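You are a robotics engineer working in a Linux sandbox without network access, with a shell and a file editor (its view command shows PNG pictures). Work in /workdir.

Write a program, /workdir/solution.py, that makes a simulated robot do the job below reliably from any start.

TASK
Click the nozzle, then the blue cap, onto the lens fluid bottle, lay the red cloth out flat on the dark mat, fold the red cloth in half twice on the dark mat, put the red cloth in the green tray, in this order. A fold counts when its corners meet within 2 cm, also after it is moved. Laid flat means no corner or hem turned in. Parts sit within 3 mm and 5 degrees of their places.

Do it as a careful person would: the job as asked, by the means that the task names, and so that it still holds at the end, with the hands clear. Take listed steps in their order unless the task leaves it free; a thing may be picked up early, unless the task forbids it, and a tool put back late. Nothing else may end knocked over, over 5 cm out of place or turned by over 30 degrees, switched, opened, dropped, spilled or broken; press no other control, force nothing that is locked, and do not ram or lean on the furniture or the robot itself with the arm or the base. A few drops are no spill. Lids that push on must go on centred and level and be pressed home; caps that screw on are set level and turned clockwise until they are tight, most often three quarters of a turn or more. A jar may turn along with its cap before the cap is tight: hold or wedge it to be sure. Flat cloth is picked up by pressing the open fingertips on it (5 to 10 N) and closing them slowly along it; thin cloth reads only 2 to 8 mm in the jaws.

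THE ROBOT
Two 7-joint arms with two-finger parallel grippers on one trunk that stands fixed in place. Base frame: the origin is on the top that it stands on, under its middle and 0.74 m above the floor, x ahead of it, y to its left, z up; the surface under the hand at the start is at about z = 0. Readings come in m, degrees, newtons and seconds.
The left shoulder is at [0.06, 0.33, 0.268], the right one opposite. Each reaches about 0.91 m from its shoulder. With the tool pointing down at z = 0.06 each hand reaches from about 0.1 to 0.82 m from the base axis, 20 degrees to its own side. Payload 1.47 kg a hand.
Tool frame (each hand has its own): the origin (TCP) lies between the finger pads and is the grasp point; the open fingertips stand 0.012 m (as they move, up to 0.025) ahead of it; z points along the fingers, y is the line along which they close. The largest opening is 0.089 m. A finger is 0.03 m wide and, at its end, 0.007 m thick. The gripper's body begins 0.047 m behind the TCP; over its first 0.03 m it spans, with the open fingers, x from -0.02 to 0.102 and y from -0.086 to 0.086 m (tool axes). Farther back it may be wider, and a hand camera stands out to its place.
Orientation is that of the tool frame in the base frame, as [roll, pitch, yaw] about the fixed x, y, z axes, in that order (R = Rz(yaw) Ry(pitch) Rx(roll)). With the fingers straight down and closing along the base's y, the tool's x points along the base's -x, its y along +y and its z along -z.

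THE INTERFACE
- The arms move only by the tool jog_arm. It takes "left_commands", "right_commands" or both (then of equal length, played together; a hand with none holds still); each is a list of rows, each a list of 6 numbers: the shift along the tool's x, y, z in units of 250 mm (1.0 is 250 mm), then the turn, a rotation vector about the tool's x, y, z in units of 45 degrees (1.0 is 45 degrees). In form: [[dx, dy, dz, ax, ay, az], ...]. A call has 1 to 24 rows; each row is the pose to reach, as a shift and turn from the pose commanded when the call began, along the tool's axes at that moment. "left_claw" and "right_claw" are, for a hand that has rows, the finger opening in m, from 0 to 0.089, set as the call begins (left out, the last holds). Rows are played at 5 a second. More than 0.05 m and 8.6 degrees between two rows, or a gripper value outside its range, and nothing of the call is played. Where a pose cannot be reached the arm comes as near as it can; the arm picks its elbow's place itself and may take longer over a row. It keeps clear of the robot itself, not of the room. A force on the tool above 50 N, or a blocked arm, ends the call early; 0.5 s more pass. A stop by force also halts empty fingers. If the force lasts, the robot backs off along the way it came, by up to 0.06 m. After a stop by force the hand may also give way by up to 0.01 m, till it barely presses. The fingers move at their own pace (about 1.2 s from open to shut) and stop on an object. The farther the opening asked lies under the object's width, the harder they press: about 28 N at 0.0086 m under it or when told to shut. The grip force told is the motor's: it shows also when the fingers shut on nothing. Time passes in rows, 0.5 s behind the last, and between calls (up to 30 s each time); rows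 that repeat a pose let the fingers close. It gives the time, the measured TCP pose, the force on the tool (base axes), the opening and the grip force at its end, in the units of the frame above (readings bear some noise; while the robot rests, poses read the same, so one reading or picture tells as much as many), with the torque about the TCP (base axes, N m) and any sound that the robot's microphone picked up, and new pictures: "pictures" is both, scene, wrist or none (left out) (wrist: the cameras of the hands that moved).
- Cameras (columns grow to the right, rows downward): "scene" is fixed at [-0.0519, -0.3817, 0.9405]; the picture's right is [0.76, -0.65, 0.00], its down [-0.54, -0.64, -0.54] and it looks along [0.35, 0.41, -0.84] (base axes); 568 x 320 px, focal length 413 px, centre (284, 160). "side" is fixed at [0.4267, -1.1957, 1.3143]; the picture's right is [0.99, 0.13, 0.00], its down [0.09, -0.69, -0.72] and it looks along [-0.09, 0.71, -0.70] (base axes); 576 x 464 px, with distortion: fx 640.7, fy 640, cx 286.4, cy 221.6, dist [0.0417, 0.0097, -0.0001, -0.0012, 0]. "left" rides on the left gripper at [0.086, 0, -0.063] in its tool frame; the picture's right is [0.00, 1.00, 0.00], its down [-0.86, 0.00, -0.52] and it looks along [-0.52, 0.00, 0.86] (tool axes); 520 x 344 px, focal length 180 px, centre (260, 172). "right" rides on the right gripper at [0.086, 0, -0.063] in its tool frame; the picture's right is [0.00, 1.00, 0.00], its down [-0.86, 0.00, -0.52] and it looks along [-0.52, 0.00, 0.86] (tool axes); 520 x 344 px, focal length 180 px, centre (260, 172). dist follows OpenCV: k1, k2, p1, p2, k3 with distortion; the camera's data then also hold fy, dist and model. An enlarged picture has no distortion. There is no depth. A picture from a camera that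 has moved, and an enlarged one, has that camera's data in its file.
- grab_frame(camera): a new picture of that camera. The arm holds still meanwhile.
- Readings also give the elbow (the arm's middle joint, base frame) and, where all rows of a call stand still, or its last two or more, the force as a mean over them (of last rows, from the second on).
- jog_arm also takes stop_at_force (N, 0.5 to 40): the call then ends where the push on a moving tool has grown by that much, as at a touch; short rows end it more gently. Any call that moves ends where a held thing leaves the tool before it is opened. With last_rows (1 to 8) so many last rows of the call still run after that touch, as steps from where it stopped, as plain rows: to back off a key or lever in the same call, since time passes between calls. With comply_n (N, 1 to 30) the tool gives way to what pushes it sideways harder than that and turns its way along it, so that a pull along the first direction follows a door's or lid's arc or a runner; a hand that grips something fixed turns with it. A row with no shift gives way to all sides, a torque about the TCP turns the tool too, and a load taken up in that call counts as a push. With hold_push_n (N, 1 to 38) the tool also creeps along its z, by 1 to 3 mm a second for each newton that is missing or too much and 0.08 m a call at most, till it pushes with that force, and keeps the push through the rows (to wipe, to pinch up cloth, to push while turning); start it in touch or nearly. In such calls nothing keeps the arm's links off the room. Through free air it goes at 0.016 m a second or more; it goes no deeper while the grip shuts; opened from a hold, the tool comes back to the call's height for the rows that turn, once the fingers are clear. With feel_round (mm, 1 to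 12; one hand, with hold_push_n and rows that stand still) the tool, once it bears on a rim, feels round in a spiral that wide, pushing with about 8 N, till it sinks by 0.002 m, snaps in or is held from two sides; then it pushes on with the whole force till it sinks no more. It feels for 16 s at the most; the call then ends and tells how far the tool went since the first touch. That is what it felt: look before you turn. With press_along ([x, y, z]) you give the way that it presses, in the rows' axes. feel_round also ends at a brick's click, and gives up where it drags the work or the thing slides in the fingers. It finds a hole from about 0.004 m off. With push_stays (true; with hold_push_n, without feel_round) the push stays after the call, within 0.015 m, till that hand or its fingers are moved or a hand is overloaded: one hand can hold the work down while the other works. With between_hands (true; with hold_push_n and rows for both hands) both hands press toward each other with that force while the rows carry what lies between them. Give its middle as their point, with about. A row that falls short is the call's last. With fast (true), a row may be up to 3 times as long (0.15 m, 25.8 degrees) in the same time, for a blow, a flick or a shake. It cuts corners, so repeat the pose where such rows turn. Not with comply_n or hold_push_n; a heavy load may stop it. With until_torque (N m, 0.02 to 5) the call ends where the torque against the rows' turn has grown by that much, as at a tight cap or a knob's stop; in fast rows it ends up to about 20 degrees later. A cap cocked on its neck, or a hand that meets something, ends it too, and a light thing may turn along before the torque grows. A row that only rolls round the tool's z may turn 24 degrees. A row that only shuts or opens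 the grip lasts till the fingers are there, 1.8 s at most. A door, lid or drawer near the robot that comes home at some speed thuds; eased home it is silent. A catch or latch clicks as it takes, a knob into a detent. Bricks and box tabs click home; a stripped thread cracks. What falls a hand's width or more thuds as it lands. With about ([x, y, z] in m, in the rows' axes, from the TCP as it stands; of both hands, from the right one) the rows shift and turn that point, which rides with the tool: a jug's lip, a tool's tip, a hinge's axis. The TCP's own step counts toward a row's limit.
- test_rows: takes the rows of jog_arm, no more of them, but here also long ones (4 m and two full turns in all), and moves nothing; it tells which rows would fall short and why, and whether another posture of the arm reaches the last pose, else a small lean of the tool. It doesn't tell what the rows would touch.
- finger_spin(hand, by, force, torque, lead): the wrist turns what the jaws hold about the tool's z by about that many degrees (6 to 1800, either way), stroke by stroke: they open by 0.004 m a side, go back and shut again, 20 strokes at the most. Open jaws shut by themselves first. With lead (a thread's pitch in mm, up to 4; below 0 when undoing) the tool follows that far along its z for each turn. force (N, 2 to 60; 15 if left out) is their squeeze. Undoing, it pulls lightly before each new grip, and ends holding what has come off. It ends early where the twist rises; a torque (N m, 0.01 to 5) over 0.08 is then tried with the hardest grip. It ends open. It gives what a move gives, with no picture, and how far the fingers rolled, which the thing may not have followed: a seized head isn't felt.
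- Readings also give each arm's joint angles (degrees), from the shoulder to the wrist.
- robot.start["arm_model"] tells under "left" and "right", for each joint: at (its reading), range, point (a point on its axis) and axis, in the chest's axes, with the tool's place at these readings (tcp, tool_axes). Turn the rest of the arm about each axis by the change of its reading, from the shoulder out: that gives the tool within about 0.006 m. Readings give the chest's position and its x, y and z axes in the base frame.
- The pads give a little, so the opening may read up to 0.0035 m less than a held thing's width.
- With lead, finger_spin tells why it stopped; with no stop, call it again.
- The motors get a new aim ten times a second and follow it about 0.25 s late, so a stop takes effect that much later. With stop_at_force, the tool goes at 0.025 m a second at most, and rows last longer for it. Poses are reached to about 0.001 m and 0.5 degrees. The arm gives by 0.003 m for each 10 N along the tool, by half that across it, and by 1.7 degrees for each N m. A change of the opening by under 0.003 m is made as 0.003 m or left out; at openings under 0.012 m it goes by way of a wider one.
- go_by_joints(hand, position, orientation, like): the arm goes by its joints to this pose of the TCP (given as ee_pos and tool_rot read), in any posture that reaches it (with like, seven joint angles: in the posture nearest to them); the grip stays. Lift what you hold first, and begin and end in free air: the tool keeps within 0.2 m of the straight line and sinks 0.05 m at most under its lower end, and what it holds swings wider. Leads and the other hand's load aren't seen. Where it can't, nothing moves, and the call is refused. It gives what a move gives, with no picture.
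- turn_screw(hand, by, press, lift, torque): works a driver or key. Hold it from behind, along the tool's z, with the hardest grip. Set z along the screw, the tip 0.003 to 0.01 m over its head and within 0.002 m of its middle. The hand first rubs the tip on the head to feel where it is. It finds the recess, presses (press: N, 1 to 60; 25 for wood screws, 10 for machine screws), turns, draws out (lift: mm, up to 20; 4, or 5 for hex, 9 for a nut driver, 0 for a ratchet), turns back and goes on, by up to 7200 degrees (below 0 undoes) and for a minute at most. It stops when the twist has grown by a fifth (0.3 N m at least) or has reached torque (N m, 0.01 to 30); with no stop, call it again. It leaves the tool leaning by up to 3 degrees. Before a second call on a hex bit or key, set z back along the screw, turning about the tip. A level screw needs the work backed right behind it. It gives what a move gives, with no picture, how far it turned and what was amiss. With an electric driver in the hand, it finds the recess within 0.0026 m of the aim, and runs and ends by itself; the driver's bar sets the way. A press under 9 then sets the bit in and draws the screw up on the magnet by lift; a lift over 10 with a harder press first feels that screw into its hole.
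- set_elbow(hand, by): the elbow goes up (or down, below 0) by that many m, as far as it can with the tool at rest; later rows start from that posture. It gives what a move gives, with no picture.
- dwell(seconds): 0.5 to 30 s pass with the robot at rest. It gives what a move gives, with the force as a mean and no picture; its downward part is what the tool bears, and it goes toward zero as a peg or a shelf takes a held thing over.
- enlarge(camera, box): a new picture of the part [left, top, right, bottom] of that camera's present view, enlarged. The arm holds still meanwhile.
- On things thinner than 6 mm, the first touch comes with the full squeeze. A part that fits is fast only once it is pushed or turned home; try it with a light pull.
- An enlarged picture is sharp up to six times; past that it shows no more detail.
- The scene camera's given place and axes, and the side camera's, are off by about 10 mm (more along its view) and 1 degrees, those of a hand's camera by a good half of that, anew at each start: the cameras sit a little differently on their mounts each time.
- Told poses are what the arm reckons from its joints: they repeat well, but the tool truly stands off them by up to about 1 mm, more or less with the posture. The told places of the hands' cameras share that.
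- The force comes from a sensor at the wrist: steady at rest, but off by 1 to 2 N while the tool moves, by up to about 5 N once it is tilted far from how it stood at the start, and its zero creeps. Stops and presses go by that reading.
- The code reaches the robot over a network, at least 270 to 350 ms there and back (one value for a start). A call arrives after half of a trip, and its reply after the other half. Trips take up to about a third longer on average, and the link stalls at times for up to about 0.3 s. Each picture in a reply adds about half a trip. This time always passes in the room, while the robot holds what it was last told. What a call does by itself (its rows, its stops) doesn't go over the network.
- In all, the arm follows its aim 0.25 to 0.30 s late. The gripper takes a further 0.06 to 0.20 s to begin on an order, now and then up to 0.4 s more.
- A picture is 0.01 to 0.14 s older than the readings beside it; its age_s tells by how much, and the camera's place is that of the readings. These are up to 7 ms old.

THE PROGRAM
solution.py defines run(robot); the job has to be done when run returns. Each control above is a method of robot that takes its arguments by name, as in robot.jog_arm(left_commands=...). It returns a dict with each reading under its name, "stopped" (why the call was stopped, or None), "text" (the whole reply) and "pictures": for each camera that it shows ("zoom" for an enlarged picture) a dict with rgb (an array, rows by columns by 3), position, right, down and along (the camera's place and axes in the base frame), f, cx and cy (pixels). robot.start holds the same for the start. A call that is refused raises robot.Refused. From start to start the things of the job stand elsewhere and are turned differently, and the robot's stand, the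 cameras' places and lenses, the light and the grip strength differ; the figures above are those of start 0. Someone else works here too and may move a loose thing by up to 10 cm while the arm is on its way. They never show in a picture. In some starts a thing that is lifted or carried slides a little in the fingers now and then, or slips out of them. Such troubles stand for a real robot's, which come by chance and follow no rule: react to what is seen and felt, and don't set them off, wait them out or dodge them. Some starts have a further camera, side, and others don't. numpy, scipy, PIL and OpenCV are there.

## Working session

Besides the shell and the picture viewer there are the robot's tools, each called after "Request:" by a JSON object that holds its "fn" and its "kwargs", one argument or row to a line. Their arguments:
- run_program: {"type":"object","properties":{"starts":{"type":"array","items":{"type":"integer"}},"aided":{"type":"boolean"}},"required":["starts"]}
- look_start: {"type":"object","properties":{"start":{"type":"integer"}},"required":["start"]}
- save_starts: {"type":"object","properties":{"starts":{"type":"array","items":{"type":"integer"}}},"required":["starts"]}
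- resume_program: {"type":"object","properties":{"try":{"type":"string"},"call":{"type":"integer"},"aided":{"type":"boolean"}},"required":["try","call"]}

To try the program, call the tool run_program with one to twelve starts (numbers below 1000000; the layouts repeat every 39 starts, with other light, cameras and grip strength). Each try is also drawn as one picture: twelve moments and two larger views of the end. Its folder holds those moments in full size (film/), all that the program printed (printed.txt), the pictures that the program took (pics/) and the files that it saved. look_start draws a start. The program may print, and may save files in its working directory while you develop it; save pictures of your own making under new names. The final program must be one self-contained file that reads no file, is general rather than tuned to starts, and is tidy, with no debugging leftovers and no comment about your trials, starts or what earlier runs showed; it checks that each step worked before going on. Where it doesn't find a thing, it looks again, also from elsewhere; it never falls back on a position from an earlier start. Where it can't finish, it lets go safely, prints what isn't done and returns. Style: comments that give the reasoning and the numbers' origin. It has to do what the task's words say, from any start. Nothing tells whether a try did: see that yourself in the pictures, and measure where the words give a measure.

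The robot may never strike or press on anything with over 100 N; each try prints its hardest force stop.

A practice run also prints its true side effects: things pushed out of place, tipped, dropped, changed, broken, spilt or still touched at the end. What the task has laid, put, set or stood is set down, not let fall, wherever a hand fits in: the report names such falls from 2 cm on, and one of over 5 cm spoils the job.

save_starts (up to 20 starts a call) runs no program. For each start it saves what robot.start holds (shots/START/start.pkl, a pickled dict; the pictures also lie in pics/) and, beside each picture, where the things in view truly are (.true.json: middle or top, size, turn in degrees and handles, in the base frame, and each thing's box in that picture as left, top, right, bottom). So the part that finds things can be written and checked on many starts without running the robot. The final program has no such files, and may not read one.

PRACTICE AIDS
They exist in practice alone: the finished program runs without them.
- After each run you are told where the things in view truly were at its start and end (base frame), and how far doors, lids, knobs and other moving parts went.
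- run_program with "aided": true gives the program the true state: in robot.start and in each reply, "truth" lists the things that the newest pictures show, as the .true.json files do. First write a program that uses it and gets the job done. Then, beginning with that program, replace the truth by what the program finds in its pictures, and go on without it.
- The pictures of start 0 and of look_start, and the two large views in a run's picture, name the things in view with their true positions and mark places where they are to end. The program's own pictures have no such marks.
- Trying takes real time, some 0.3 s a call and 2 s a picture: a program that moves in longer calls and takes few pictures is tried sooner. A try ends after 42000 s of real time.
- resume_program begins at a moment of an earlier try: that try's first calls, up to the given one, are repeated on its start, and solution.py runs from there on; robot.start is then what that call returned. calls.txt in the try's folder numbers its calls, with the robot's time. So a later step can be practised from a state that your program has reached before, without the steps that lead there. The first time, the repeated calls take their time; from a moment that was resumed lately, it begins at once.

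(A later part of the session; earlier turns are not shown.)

```bash
cd /workdir && cat dev/bench.py dev/space.py dev/hooks.py dev/devtools.py dev/aid3.py
```

```text
FINGERTIP = 0.025   # nearly shut, the fingertips stand this far ahead of the TCP
CLEAR = 0.20        # at this height the fingers pass over everything on the table
NEAR = 0.42         # this near its shoulder a hand can swing and turn clear of the wall
# Views of the table before the robot (hand, place and height of the camera, yaw), each wrist turned three ways.
SURVEY = (("right", (0.36, 0.0), 0.36, -80), ("right", (0.26, -0.03), 0.40, 10), ("right", (0.28, 0.03), 0.42, 100),
          ("left", (0.38, 0.18), 0.45, 0), ("left", (0.36, 0.12), 0.36, -100), ("left", (0.38, 0.25), 0.40, 90))


def drawn_in(hand, pose):
    return pose.but(xy=SHOULDER[hand][:2] + NEAR * heading(arm_azimuth(hand, pose.xy)), z=min(pose.z, 0.35), lean=(0, 0))


def by_fingertips(hand, xy, yaw, lean=(0.0, 0.0)):
    """The pose whose shut fingertips touch the table at xy."""
    pose = within_reach(hand, Pose(xy, FINGERTIP, wrist_yaw(hand, xy, yaw), lean))
    return pose.but(xy=pose.xy - FINGERTIP * pose.R[:2, 2])


def astride(hand, xy, yaw, lean=(0.0, 0.0)):
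    """The pose whose open fingertips touch the table to both sides of xy.

    For reach it may only lean along the gap between them, or one finger would stay in the air. It
    then stands on the fingers' rear corners, 15 mm from their middle, so it goes forward for that.
    """
    yaw = wrist_yaw(hand, xy, yaw)
    for more in sorted(range(-39, 40, 3), key=abs):
        pose = Pose(xy + heading(yaw) * np.clip(more / 600, -0.01, 0.01), FINGERTIP, yaw, lean + heading(yaw) * more)
        pose = pose.but(xy=pose.xy - FINGERTIP * pose.R[:2, 2])
        if 0.148 < stretch(hand, pose) < 0.635:
            return pose
    return Pose(xy, FINGERTIP, yaw, lean)


class Bench(Arms):
    """The arms with their cameras, and what they have found out about the table."""

    def __init__(self, robot):
        super().__init__(robot)
        self.room = Room()
        self.mounts = {hand: np.zeros(6) for hand in HANDS}
        # Where a hand waits: high, on its own side, out of the other hand's way and view.
        self.parking = {"left": Pose((0.26, 0.48), 0.28, 10), "right": Pose((0.33, -0.27), 0.30, 0)}

    def go(self, hand, pose):
        """Take an empty hand to a pose high over the table, with its fingers open. True if it got there."""
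        if self.aim[hand].z < CLEAR - 0.01 or self.opening(hand) < OPEN - 0.005:
            self.move({hand: self.aim[hand].but(z=max(CLEAR, self.aim[hand].z))}, claw=OPEN)
        stops = [pose]
        if self.room.mat is not None and self.arc_room(hand, self.aim[hand], pose) < 0.02:
            stops = [drawn_in(hand, end) for end in (self.aim[hand], pose) if arm_radius(hand, end.xy) > NEAR + 0.01] + stops
        for stop in stops:
            try:
                if not self.swing(hand, stop):
                    return False
            except self.robot.Refused:
                if self.room.mat is None or self.room.before_wall(body(hand, within_reach(hand, stop))) > 0:
                    self.move({hand: within_reach(hand, stop)}, rest=1, stop_at_force=15)
        return dist(self.aim[hand].p, pose.p) < 0.015

    def arc_room(self, hand, a, b):
        """Going by its joints, a hand swings round its shoulder; how far from the wall does it stay at the least?"""
        radius = max(arm_radius(hand, a.xy), arm_radius(hand, b.xy))
        bearings = np.linspace(arm_azimuth(hand, a.xy), arm_azimuth(hand, b.xy), 9)
        poses = [a.toward(b, t).but(xy=SHOULDER[hand][:2] + radius * heading(bearing))
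                 for t, bearing in zip(np.linspace(0, 1, 9), bearings)]
        return min(self.room.before_wall(body(hand, pose)[:9]) for pose in poses)

    def park(self, hand):
        if dist(self.aim[hand].p, self.parking[hand].p) > 0.01:
            self.go(hand, self.parking[hand])

    def picture(self, hand):
        """A new picture. The camera's told place strays from the told tool by a millimetre, so it is worked out anew."""
        data = self.note(self.robot.grab_frame(camera=hand))["pictures"][hand]
        pose = self.measured(hand)
        return Picture({**data, "position": pose.p + pose.R @ CAMERA_IN_TOOL}, self.mounts[hand])

    def close_up(self, hand, picture, points, border=8):
        """An enlarged picture of the part of the present view that holds these points."""
        pixels = picture.project(points)
        low = np.maximum(pixels.min(axis=0) - border, 0)
        high = np.minimum(pixels.max(axis=0) + border, picture.rgb.shape[1::-1])
        box = [int(edge) for edge in (*low, *high)]
        data = self.robot.enlarge(camera=hand, box=box)["pictures"]["zoom"]
        return Picture({**data, "position": picture.data["position"]}, self.mounts[hand])

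    def look(self, hand, xy, height, yaw):
        if self.room.mat is not None:
            # The walls behind the mat and to its left leave no room to look from farther out.
            xy = np.minimum(xy, self.room.mat.middle + (0.17, 0.25))
        # Nor can the arm fold up so far as to look down close by its shoulder.
        xy = xy + heading(arm_azimuth(hand, xy)) * max(0.2 - arm_radius(hand, xy), 0)
        self.park(OTHER[hand])
        self.go(hand, camera_over(hand, xy, height, yaw))
        return self.picture(hand)

    def survey(self):
        """Find the mat and the tray, and calibrate both hand cameras on the mat's edges."""
        self.park("left")
        views = []
        for aside in (0.0, -0.06, 0.06):
            for hand, (x, y), height, yaw in SURVEY:
                views.append((hand, self.look(hand, (x, y + aside), height, yaw).data))
            mat = find_mat([Picture(data) for _, data in views])
            if mat is not None:
                mounts, mat, error = calibrate(views, mat)
                LOG("CALIB", error, mat.middle, mat.size, mounts)  #DEV
                if error < 0.6 and dist(mat.size, MAT_SIZE) < 0.015:
                    self.mounts, self.room.mat = mounts, mat
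                    self.parking["left"] = Pose((0.26, max(0.48, mat.middle[1] + 0.36)), 0.28, 10)
                    return self.find_tray()
        raise Failed("the dark mat is nowhere in sight")

    def find_tray(self):
        """Look for the tray beside the mat, and measure it from straight above."""
        mat = self.room.mat
        around = mat.middle + (0.1, -0.35) if self.room.tray is None else self.room.tray.middle
        for turn in (0, 0, -30, 30, 0):
            tray = spot_tray(self.look("right", around, 0.42, turn), mat)
            if tray is None:
                around = around + (-0.06, turn / 200)
            elif dist(tray.middle, around) < 0.07 and np.abs(tray.size - TRAY_SIZE).max() < 0.012:
                self.room.tray = Rectangle(tray.middle, tray.yaw, (TRAY_SIZE, TRAY_SIZE))
                LOG("TRAY", tray.middle, tray.yaw, tray.size, tr(self, "green tray"))  #DEV
                return
            else:
                around = np.minimum(tray.middle, mat.middle + 0.2)
        # With the cloth over its rim the tray can't be measured, and its last place stands.
        if self.room.tray is None:
            raise Failed("the green tray is nowhere in sight")

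    def touch(self, hand, pose, thickness=0.012):
        """Lower the hand at this place until the fingertips meet what lies there, no thicker than told."""
        # The force reading wavers while the tool moves, so a stop in mid-air is no touch.
        for _ in range(3):
            self.move({hand: pose.but(z=FINGERTIP - 0.02)}, speed=0.025, stop_at_force=3)
            if self.aim[hand].z < FINGERTIP + thickness:
                return True
        return False

    def shift(self, hands, by=(0.0, 0.0), up=0.0, **options):
        return self.move({hand: self.aim[hand].but(xy=self.aim[hand].xy + by, z=self.aim[hand].z + up)
                          for hand in hands}, **options)

    def rise(self, hands, z=CLEAR, **options):
        return self.move({hand: within_reach(hand, self.aim[hand].but(z=z)) for hand in hands}, **options)


def body(hand, pose):
    """Balls (x, y, z, radius) that cover the arm at this pose, with its elbow up.

    The hand's sizes are those told for the gripper and its camera; upper arm (0.298 m) and forearm
    (0.351 m) come from the arm model.
    """
    R, shoulder = pose.R, SHOULDER[hand]
    own = np.array([[0, 0, 0.005, 0.025], [0, 0.055, -0.055, 0.032], [0, -0.055, -0.055, 0.032],
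                    [0.075, 0.025, -0.075, 0.035], [0.075, -0.025, -0.075, 0.035],
                    [0, 0, -0.09, 0.05], [0, 0, -0.14, 0.05], [0, 0, -0.19, 0.05], [0, 0, -0.25, 0.055]])
    flange = pose.p - 0.247 * R[:, 2] - shoulder
    wrist = flange - 0.076 * unit(flange - R[:, 2] * (flange @ R[:, 2]))
    span = np.linalg.norm(wrist)
    along = (0.298 ** 2 - 0.351 ** 2 + span ** 2) / (2 * span)
    up = unit(np.array([0, 0, span ** 2]) - wrist * wrist[2])
    elbow = wrist / span * along + up * np.sqrt(max(0.298 ** 2 - along ** 2, 0))
    links = np.vstack([np.linspace(wrist, elbow, 7), np.linspace(elbow, 0 * elbow, 6)[1:]]) + shoulder
    # The links are 0.12 m thick, and the robot keeps 0.04 m more away from its shoulders.
    radii = np.r_[np.full(6, 0.06), np.linspace(0.06, 0.10, 6)]
    return np.vstack([np.c_[pose.p + own[:, :3] @ R.T, own[:, 3]], np.c_[links, radii]])


def gap(balls, others):
    between = np.linalg.norm(balls[:, None, :3] - others[None, :, :3], axis=2)
    return float((between - balls[:, None, 3] - others[None, :, 3]).min())


def post(xy, height, radius):
    return np.array([[xy[0], xy[1], z, radius] for z in np.arange(0, height + 0.001, radius)])


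class Room:
    """What is known of the table: the mat, the tray and the places of the small things."""

    def __init__(self):
        self.mat = self.tray = None
        self.things = {}

    def rim(self):
        """Balls that cover the tray's rim."""
        corners = self.tray.corners()
        points = np.linspace(corners, np.roll(corners, 1, axis=0), 12).reshape(-1, 2)
        return np.c_[points, np.full((len(points), 2), TRAY_HEIGHT / 2)]

    def before_wall(self, balls):
        """A wall stands 10 cm behind the mat, and further right a window sill juts out to 6 cm."""
        free = np.where(balls[:, 1] - balls[:, 3] < self.mat.middle[1] - 0.1, 0.055, 0.085)
        return float((self.mat.middle[0] + self.mat.size[0] / 2 + free - balls[:, 0] - balls[:, 3]).min())

    def off_wall(self, hand, pose):
        """The pose, leant back about the fingertips as far as the arm's reach and the wall ask for."""
        for lean in range(0, 36, 3):
            leant = within_reach(hand, pose.but(lean=pose.lean + (lean, 0)))
            leant = leant.but(xy=pose.xy - FINGERTIP * (leant.R - pose.R)[:2, 2])
            if self.before_wall(body(hand, leant)) > 0.003:
                break
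        return leant

    def arm_room(self, hand, pose):
        """How far, in m, an arm at this pose is from the ends of its joints, the wall and the robot's posts."""
        own = body(hand, pose)
        return min(0.645 - stretch(hand, pose), stretch(hand, pose) - 0.138,
                   (168 - abs(pose.yaw - arm_azimuth(hand, pose.xy))) / 1000, self.before_wall(own),
                   gap(own[:9], np.vstack([post((0, 0), 0.3, 0.035), post(SHOULDER[hand], 0.27, 0.065)])))

    def margin(self, poses):
        """The least room, in m, that hands at work on the cloth have at these poses; below 0 they can't be there."""
        balls = {hand: body(hand, pose) for hand, pose in poses.items()}
        room = [gap(*balls.values())] if len(balls) == 2 else []
        for hand, pose in poses.items():
            room += [self.arm_room(hand, pose), arm_radius(hand, pose.xy) - 0.15,
                     gap(balls[hand], post(self.things["bottle"], 0.08, 0.026)) - 0.01]
            if pose.z < 0.055:
                room += [abs(self.tray.outside(pose.xy)) - 0.025, gap(balls[hand][1:9], self.rim())]
        return min(room)
# dev hooks (work with and without truth)
class Var:
    def __init__(s): s.rng=np.random.default_rng(0); s.now={}; s.k={}
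    def pick(s,name,opts):
        v=opts[int(s.rng.integers(len(opts)))]; s.now[name]=v; LOG('PICK',name,v); return v
    def turn(s,name,opts):
        k=s.k[name]=s.k.get(name,s.seed)+1; s.now[name]=opts[k%len(opts)]; LOG('PICK',name,s.now[name]); OUT.append('<%s>'%'ABCDEFGH'[k%len(opts)]); return s.now[name]
V=Var(); DATA=[]; COUNT=[0]; OUT=[]; ORDER=[None,0,None]; PEEK=[0]; LASTFLAT=[0]
def spread_of(C): return max(dist(a,b) for a in C for b in C)
def aided(b): return 'red cloth' in b.robot.truth
def skip_assembly(b):
    V.seed=SEEDS.get(variant(b.robot),variant(b.robot)); V.rng=np.random.default_rng(variant(b.robot)); LOG('VARIANT',variant(b.robot))
    if ASSEMBLE or not aided(b): return False
    b.room.things['bottle']=np.array(b.robot.truth['lens fluid bottle']['centre'][:2]); return True
def again(b): return aided(b) and b.reading['time']<AGAIN_UNTIL
def finish(b): pickle.dump(DATA,open('data.pkl','wb')); print(*OUT,'t%.0f'%b.reading['time'])
def result(w,sh,tag):
    if tag=='flat': OUT.append('| flat%d'%(COUNT[0]-LASTFLAT[0])); LOG('STAGE flat'); return
    LASTFLAT[0]=COUNT[0]; ok=sh.is_strip() if tag=='strip' else sh.is_strip(0.004) if tag=='again' else sh.is_packet(); sp=-1
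    if aided(w.bench): D=sorted(dist(sh.C[i],sh.C[j]) for i in range(4) for j in range(i)); sp=1000*(D[1] if tag in('strip','again') else D[-1])
    LOG('STAGE',tag,'spread %.0f'%sp,ok,'box',(sh.box*1000).round(1),'miss %.1f'%(1000*sh.missing.max())); OUT.append('%s%.0f%s'%(tag[0].upper(),sp,'' if ok else '!'))
def label(w,sh,pic,hand,tag):
    b=w.bench; COUNT[0]+=1; t=b.robot.truth.get('red cloth') or dict(own_corners=np.zeros((4,3)),lies_open=0,top_z=0); C=np.array(t['own_corners'])
    for tip in sh.tips:
        d=np.linalg.norm(C[:,:2]-tip.xy,axis=1); tip.k=int(np.argmin(d)) if d.min()<0.011 else None
    LOG('LOOK',COUNT[0],tag,'call',b.robot.n,'t',b.reading['time'],'area %.3f'%(sh.area/SIDE**2),'open',t['lies_open'],'top',t['top_z'],'sides',(sh.sides*1000).round(),'miss',(sh.missing*1000).round(),'d',[round(dist(C[i],C[j])*1000) for i,j in ((0,1),(1,2),(2,3),(3,0),(0,2),(1,3))],[(tp.k,round(tp.angle)) for tp in sh.tips],'hems',(sh.hems*1000).round())
    DATA.append(dict(tag=tag,n=COUNT[0],pic=pic.data,mount=b.mounts[hand],truth=t,mid=sh.middle))
    im=np.ascontiguousarray(np.clip(sh.plan.rgb,0,255).astype(np.uint8)[::-1,:,::-1]); w=V; w.im=im; w.plan=sh.plan; w.name=f'v_{COUNT[0]:02d}{tag}.jpg'; sh.C=C
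    for q in C: x,y=sh.plan.cell(q[:2]).astype(int); cv2.circle(im,(x,len(im)-1-y),3,(0,255,255),-1)
    cv2.putText(im,'%.2f'%(t['lies_open'] or sh.area/.296**2),(420,40),0,1.1,(255,255,255),2); cv2.imwrite(w.name,im)
    if tag=='flat' and b.reading['time']>UNTIL: raise Failed('time')
def mark(w,pts,note=''):
    w=V
    for p in pts: x,y=w.plan.cell(p).astype(int); cv2.circle(w.im,(x,len(w.im)-1-y),8,(255,255,0),2)
    cv2.putText(w.im,note,(10,505),0,1.1,(255,255,255),2); cv2.imwrite(w.name,w.im)
def sort_corners(w,sh,poses):
    if not aided(w.bench): return
    u=heading(bearing(poses)); e=-left_of(u); C=sh.C[:,:2]-midpoint(poses)
    if width(poses)>0.2: ORDER[0]=ORDER[2]=sorted(range(4),key=lambda k:(C[k]@u<0,C[k]@e<0)); ORDER[1]=1   # frontL backL frontR backR
    else: bottom=(ORDER[2][0],ORDER[2][2]); ORDER[0]=sorted(range(4),key=lambda k:(C[k]@e<0,(k not in bottom)==(C[k]@e>0))); ORDER[1]=2
    LOG('OFF before',ORDER[1],'e',(C[ORDER[0]]@e*1000).round().astype(int).tolist(),'u',(C[ORDER[0]]@u*1000).round().astype(int).tolist())
def offsets(w,tag,way):
    b=w.bench
    if not aided(b): return
    b.note(b.robot.grab_frame(camera='scene')); t=b.robot.truth['red cloth']; C=np.array(t['own_corners'])[ORDER[0]]; P=C[:,:2]-(b.aim['right'].xy if tag[0]=='c' else midpoint(b.aim))
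    sp=spread_of(C) if ORDER[1]==2 else max(dist(C[0],C[1]),dist(C[2],C[3]))
    LOG('OFF',tag,ORDER[1],'e',(P@way*1000).round().astype(int).tolist(),'u',(P@left_of(way)*1000).round().astype(int).tolist(),'z',(C[:,2]*1000).round().astype(int).tolist(),'top',t['top_z'],'spread',round(sp*1000))
def peek(w,tag,hand='right'):
    b=w.bench
    if not aided(b): return
    pic=b.picture(hand); pose=b.measured(hand)
    box=pose.p+np.array(list(itertools.product((0.015,),(-0.055,0.055),(-0.012,0.075))))@pose.R.T
    z=b.close_up(hand,pic,box,0); PEEK[0]+=1; cv2.imwrite(f'p_{PEEK[0]:03d}_{tag}.jpg',z.rgb[:,:,::-1])
    DATA.append(dict(tag='peek_'+tag,n=PEEK[0],pic=z.data,mount=b.mounts[hand],truth=b.robot.truth['red cloth'],pose=(pose.p,pose.R)))
SEEDS={}; ASSEMBLE=False; AGAIN_UNTIL=0; UNTIL=1e9

LAYS={'A':((0.235,0.165,0),(0.225,0.135,0),(0.16,0.115,0),(0.065,0.03,1),(0.022,0.003,1)),
      'B':((0.235,0.165,1),(0.225,0.13,1),(0.16,0.11,1),(0.065,0.03,1),(0.022,0.003,1)),
      'C':((0.235,0.165,1.6),(0.225,0.125,1.6),(0.16,0.105,1.6),(0.065,0.03,1.35),(0.022,0.003,1)),
      'E':((0.235,0.165,0),(0.225,0.135,0),(0.16,0.12,0),(0.145,0.11,1.6),(0.065,0.03,1.35),(0.022,0.003,1))}
TRIALS=''; V.now['lay']='A'
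def lay_variant(th):
    L=LAYS[V.now['lay']]; return [(a,h+th*(k>=len(L)-2),t) for k,(a,h,t) in enumerate(L)]
def trial_lays(fo,poses,ridge,end,th,tilt,hang0):
    b=fo.bench
    if not (TRIALS and aided(b) and ORDER[1]==2): return hang0
    way=heading(ridge-90); keep=V.now['lay']; fo.carry(hang0,speed=0.1,turn=25,rest=2); k=V.seed%len(TRIALS)
    for name in TRIALS[k:]+TRIALS[:k]:
        V.now['lay']=name; hang,lay,brush=fo.fold_path(poses,ridge,end,th,tilt); room=fo.path_room(lay)
        if room<0 or not b.can_go(by_hand(lay)): LOG('LAY',name,'no room %.3f'%room); continue
        fo.carry(lay[:1],speed=0.1,turn=25,rest=3); offsets(fo,'h'+name,way); fo.carry(lay[1:],speed=0.12,turn=30,rest=1); offsets(fo,'l'+name,way)
        fo.carry([carried(hang[-1],end-way*0.05,0.11),carried(hang[-1],end-way*0.08,0.20),hang[-1]],speed=0.12,turn=30,rest=2)
    V.now['lay']=keep; return hang0[-1:]
def probe_data(fo,shape,depths):
    b=fo.bench
    for corner in fo.loose:
        d=unit(corner-shape.middle); k=int(np.argmin(np.linalg.norm(shape.corners-corner,axis=1)))
        e,u=unit(shape.corners[k]-shape.corners[k-1]),unit(shape.corners[k]-shape.corners[(k+1)%4]); d=unit(e+u)
        near=shape.line[np.linalg.norm(shape.line-corner,axis=1)<0.06]; tip=np.linalg.solve(np.array([e,u]),[(near@e).max(),(near@u).max()])
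        C=sorted(shape.C,key=lambda q:dist(q[:2],tip))[:4//len(fo.loose)]
        opts=[]
        for hand,flip in itertools.product(HANDS,(90,-90)):
            P=[by_fingertips(hand,tip-d*(c/1414-0.007),azimuth(d)+flip) for c in depths]
            opts.append((min(min(fo.grip_room({hand:p}) for p in P),0.01)-10*strain({hand:P[0]}),hand,P))
        room,hand,P=max(opts,key=lambda o:o[0])
        if room<-0.003: LOG('PROBE no room'); continue
        fo.hover({hand:P[0]}); b.move({hand:P[0].but(z=0.045)},claw=0.0,rest=3); out=[]
        for c,p in zip(depths,P):
            b.move({hand:p.but(z=0.04)},speed=0.08,rest=1); b.touch(hand,p); r=[c]
            for F in (0,3,8):
                b.stay([hand],4,**(dict(hold_push_n=F) if F else {})); r+=[float(round(b.measured(hand).z*1000,1)),float(round(b.force(hand)[2],1))]
            out.append(tuple(r)); b.shift([hand],up=0.016,speed=0.08)
        LOG('PROBE',hand,'lean',P[0].lean.round(),'in',[(round(1000*(tip-q[:2])@e),round(1000*(tip-q[:2])@u)) for q in C],'z',out); fo.withdraw([hand])

# ---------------------------------------------------------------- dev only
import time, json, pickle, traceback
np.set_printoptions(precision=4, suppress=True, linewidth=200)
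_LOG=open('log.txt','w'); _T0=time.time()
def LOG(*a): print(*a,file=_LOG,flush=True)
def extra(r):
    return ' / '.join(l for l in r['text'].split('\n') if not l.startswith(('time','left_','right_','chest')) and 'joints allow' not in l)
class Spy:
    """wraps robot: logs each call, keeps truth"""
    def __init__(s,robot):
        s._r=robot; s.start=robot.start; s.Refused=robot.Refused; s.truth={}; s.n=0; s._t(robot.start)
    def _t(s,r):
        for t in r.get('truth') or []: s.truth[t['name']]=t
    def __getattr__(s,name):
        f=getattr(s._r,name)
        def g(**kw):
            r=f(**kw); s._t(r); s.n+=1
            if name in ('jog_arm','go_by_joints','dwell','set_elbow'):
                hs=[h for h in HANDS if h+'_commands' in kw or kw.get('hand')==h] or HANDS
                o={k:v for k,v in kw.items() if not k.endswith('commands') and k not in ('like','orientation','position')}
                LOG(f"  #{s.n} {name} t{r['time']} real{time.time()-_T0:.0f}",o,*[f"| {h[0]} n{len(kw.get(h+'_commands',[]))} {r[h+'_ee_pos']} F{r[h+'_contact_force']} w{r[h+'_grip_width']} g{r[h+'_grasp_force']} J{[round(j) for j in r[h+'_joint angles']]}" for h in hs],extra(r)[:260])
            return r
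        return g
def truecloth(a,tag=''):
    a.note(a.robot.grab_frame(camera='scene')) if 'red cloth' not in a.robot.truth or tag!='nopic' else None
    t=a.robot.truth['red cloth']; LOG(tag,'CLOTH',t['own_corners'],'open',t['lies_open'],'top',t['top_z']); return np.array(t['own_corners'])
def project(pic,P):
    d=np.asarray(P,float)-pic['position']; z=d@pic['along']
    return np.stack([pic['cx']+pic['f']*(d@pic['right'])/z, pic['cy']+pic['f']*(d@pic['down'])/z],-1)
def snap(a,cam,P=None,zoom=1,name=None):
    pic=a.note(a.robot.grab_frame(camera=cam))['pictures'][cam]
    if P is not None:
        u,v=project(pic,P); H,W=pic['rgb'].shape[:2]; w,h=W/zoom,H/zoom
        l=np.clip(u-w/2,0,W-w); t=np.clip(v-h/2,0,H-h)
        pic=a.robot.enlarge(camera=cam,box=[int(l),int(t),int(l+w),int(t+h)])['pictures']['zoom']
    if name: cv2.imwrite(f'v_{name}.png',pic['rgb'][:,:,::-1])
    return pic
def variant(robot):
    return int(abs(robot.start['right_ee_pos'][0]*1e4+robot.start['left_ee_pos'][1]*1e4))

NAMES={'bottle':'lens fluid bottle','nozzle':'white dropper nozzle','blue cap':'blue dropper cap'}
def tr(b,name):
    t=b.robot.truth.get(name); return t and (t['centre'],t['yaw'],t['tilt'])
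SEEN=[]; DROPS={}
def saw(w,part,tag,close,sight):
    b=w.bench; t=b.robot.truth.get(NAMES[part.name]); n=len(SEEN); foot,share,axis=sight.foot,sight.share,sight.axis
    c=foot+axis*(0.037 if part.name=='bottle' else part.height/2)
    e=(c-t['centre'])*1000 if t else np.zeros(3); R=b.measured('right').R
    LOG('SAW',n,part.name,tag,'z%.2f'%close.position[2],'share %.2f %.2f'%(share,sight.score),'err',e.round(1),'axis',round(np.degrees(np.arccos(axis[2]))),round(azimuth(axis)),'true',t and t['tilt'])
    SEEN.append(dict(part=part.name,tag=tag,pic=close.data,mount=b.mounts['right'],truth=t,foot=foot,axis=axis,pose=(b.measured('right').p,R)))
    im=np.ascontiguousarray(close.rgb[:,:,::-1])
    for p in part.silhouette(close,foot,axis)[0][::3]: cv2.circle(im,tuple(np.rint(p).astype(int).tolist()),1,(0,0,255),-1)
    cv2.imwrite(f'a_{n:03d}{tag}{share:.2f}.jpg',im)
def check(w,tag):
    b=w.bench; T=b.robot.truth
    if not T: LOG('CHECK',tag,'snaps',b.snaps); return
    b.note(b.robot.grab_frame(camera='right'))
    B=np.array(T[NAMES['bottle']]['centre'])*(1,1,0)
    LOG('CHECK',tag,'snaps',b.snaps,'B',B[:2],T[NAMES['bottle']]['tilt'],*[(((T[NAMES[n]]['centre']-B)*1000).round().tolist(),T[NAMES[n]]['tilt']) for n in ('nozzle','blue cap') if NAMES[n] in T])
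def drop(w,part):
    """test only: let the part fall on the way"""
    if not DROPS.get(part.name): return
    DROPS[part.name]-=1; b=w.bench; rs=np.random.RandomState(variant(b.robot)+DROPS[part.name]+len(part.name)); a=b.aim['right']
    B=b.room.things['bottle']; xy=B+unit(np.array([.27,.03])-B)*.1
    b.move({'right':within_reach('right',a.but(xy=xy,z=.14,lean=heading(a.yaw)*rs.uniform(25,50)))}); b.stay(['right'],claw=.045); LOG('DROPPED')
def peek(w,tag,hand='right'):
    if ORDER[1]!=2: return
    b=w.bench; pic=b.picture(hand); pose=b.measured(hand)
    box=pose.p+np.array(list(itertools.product((0.015,),(-0.055,0.055),(-0.012,0.075))))@pose.R.T
    z=b.close_up(hand,pic,box,0); PEEK[0]+=1; cv2.imwrite(f'p_{PEEK[0]:03d}_{tag}.jpg',z.rgb[:,:,::-1])
    DATA.append(dict(tag='peek_'+tag,n=PEEK[0],pic=z.data,mount=b.mounts[hand],truth=b.robot.truth['red cloth'],pose=(pose.p,pose.R)))
PEEK=[0]
```

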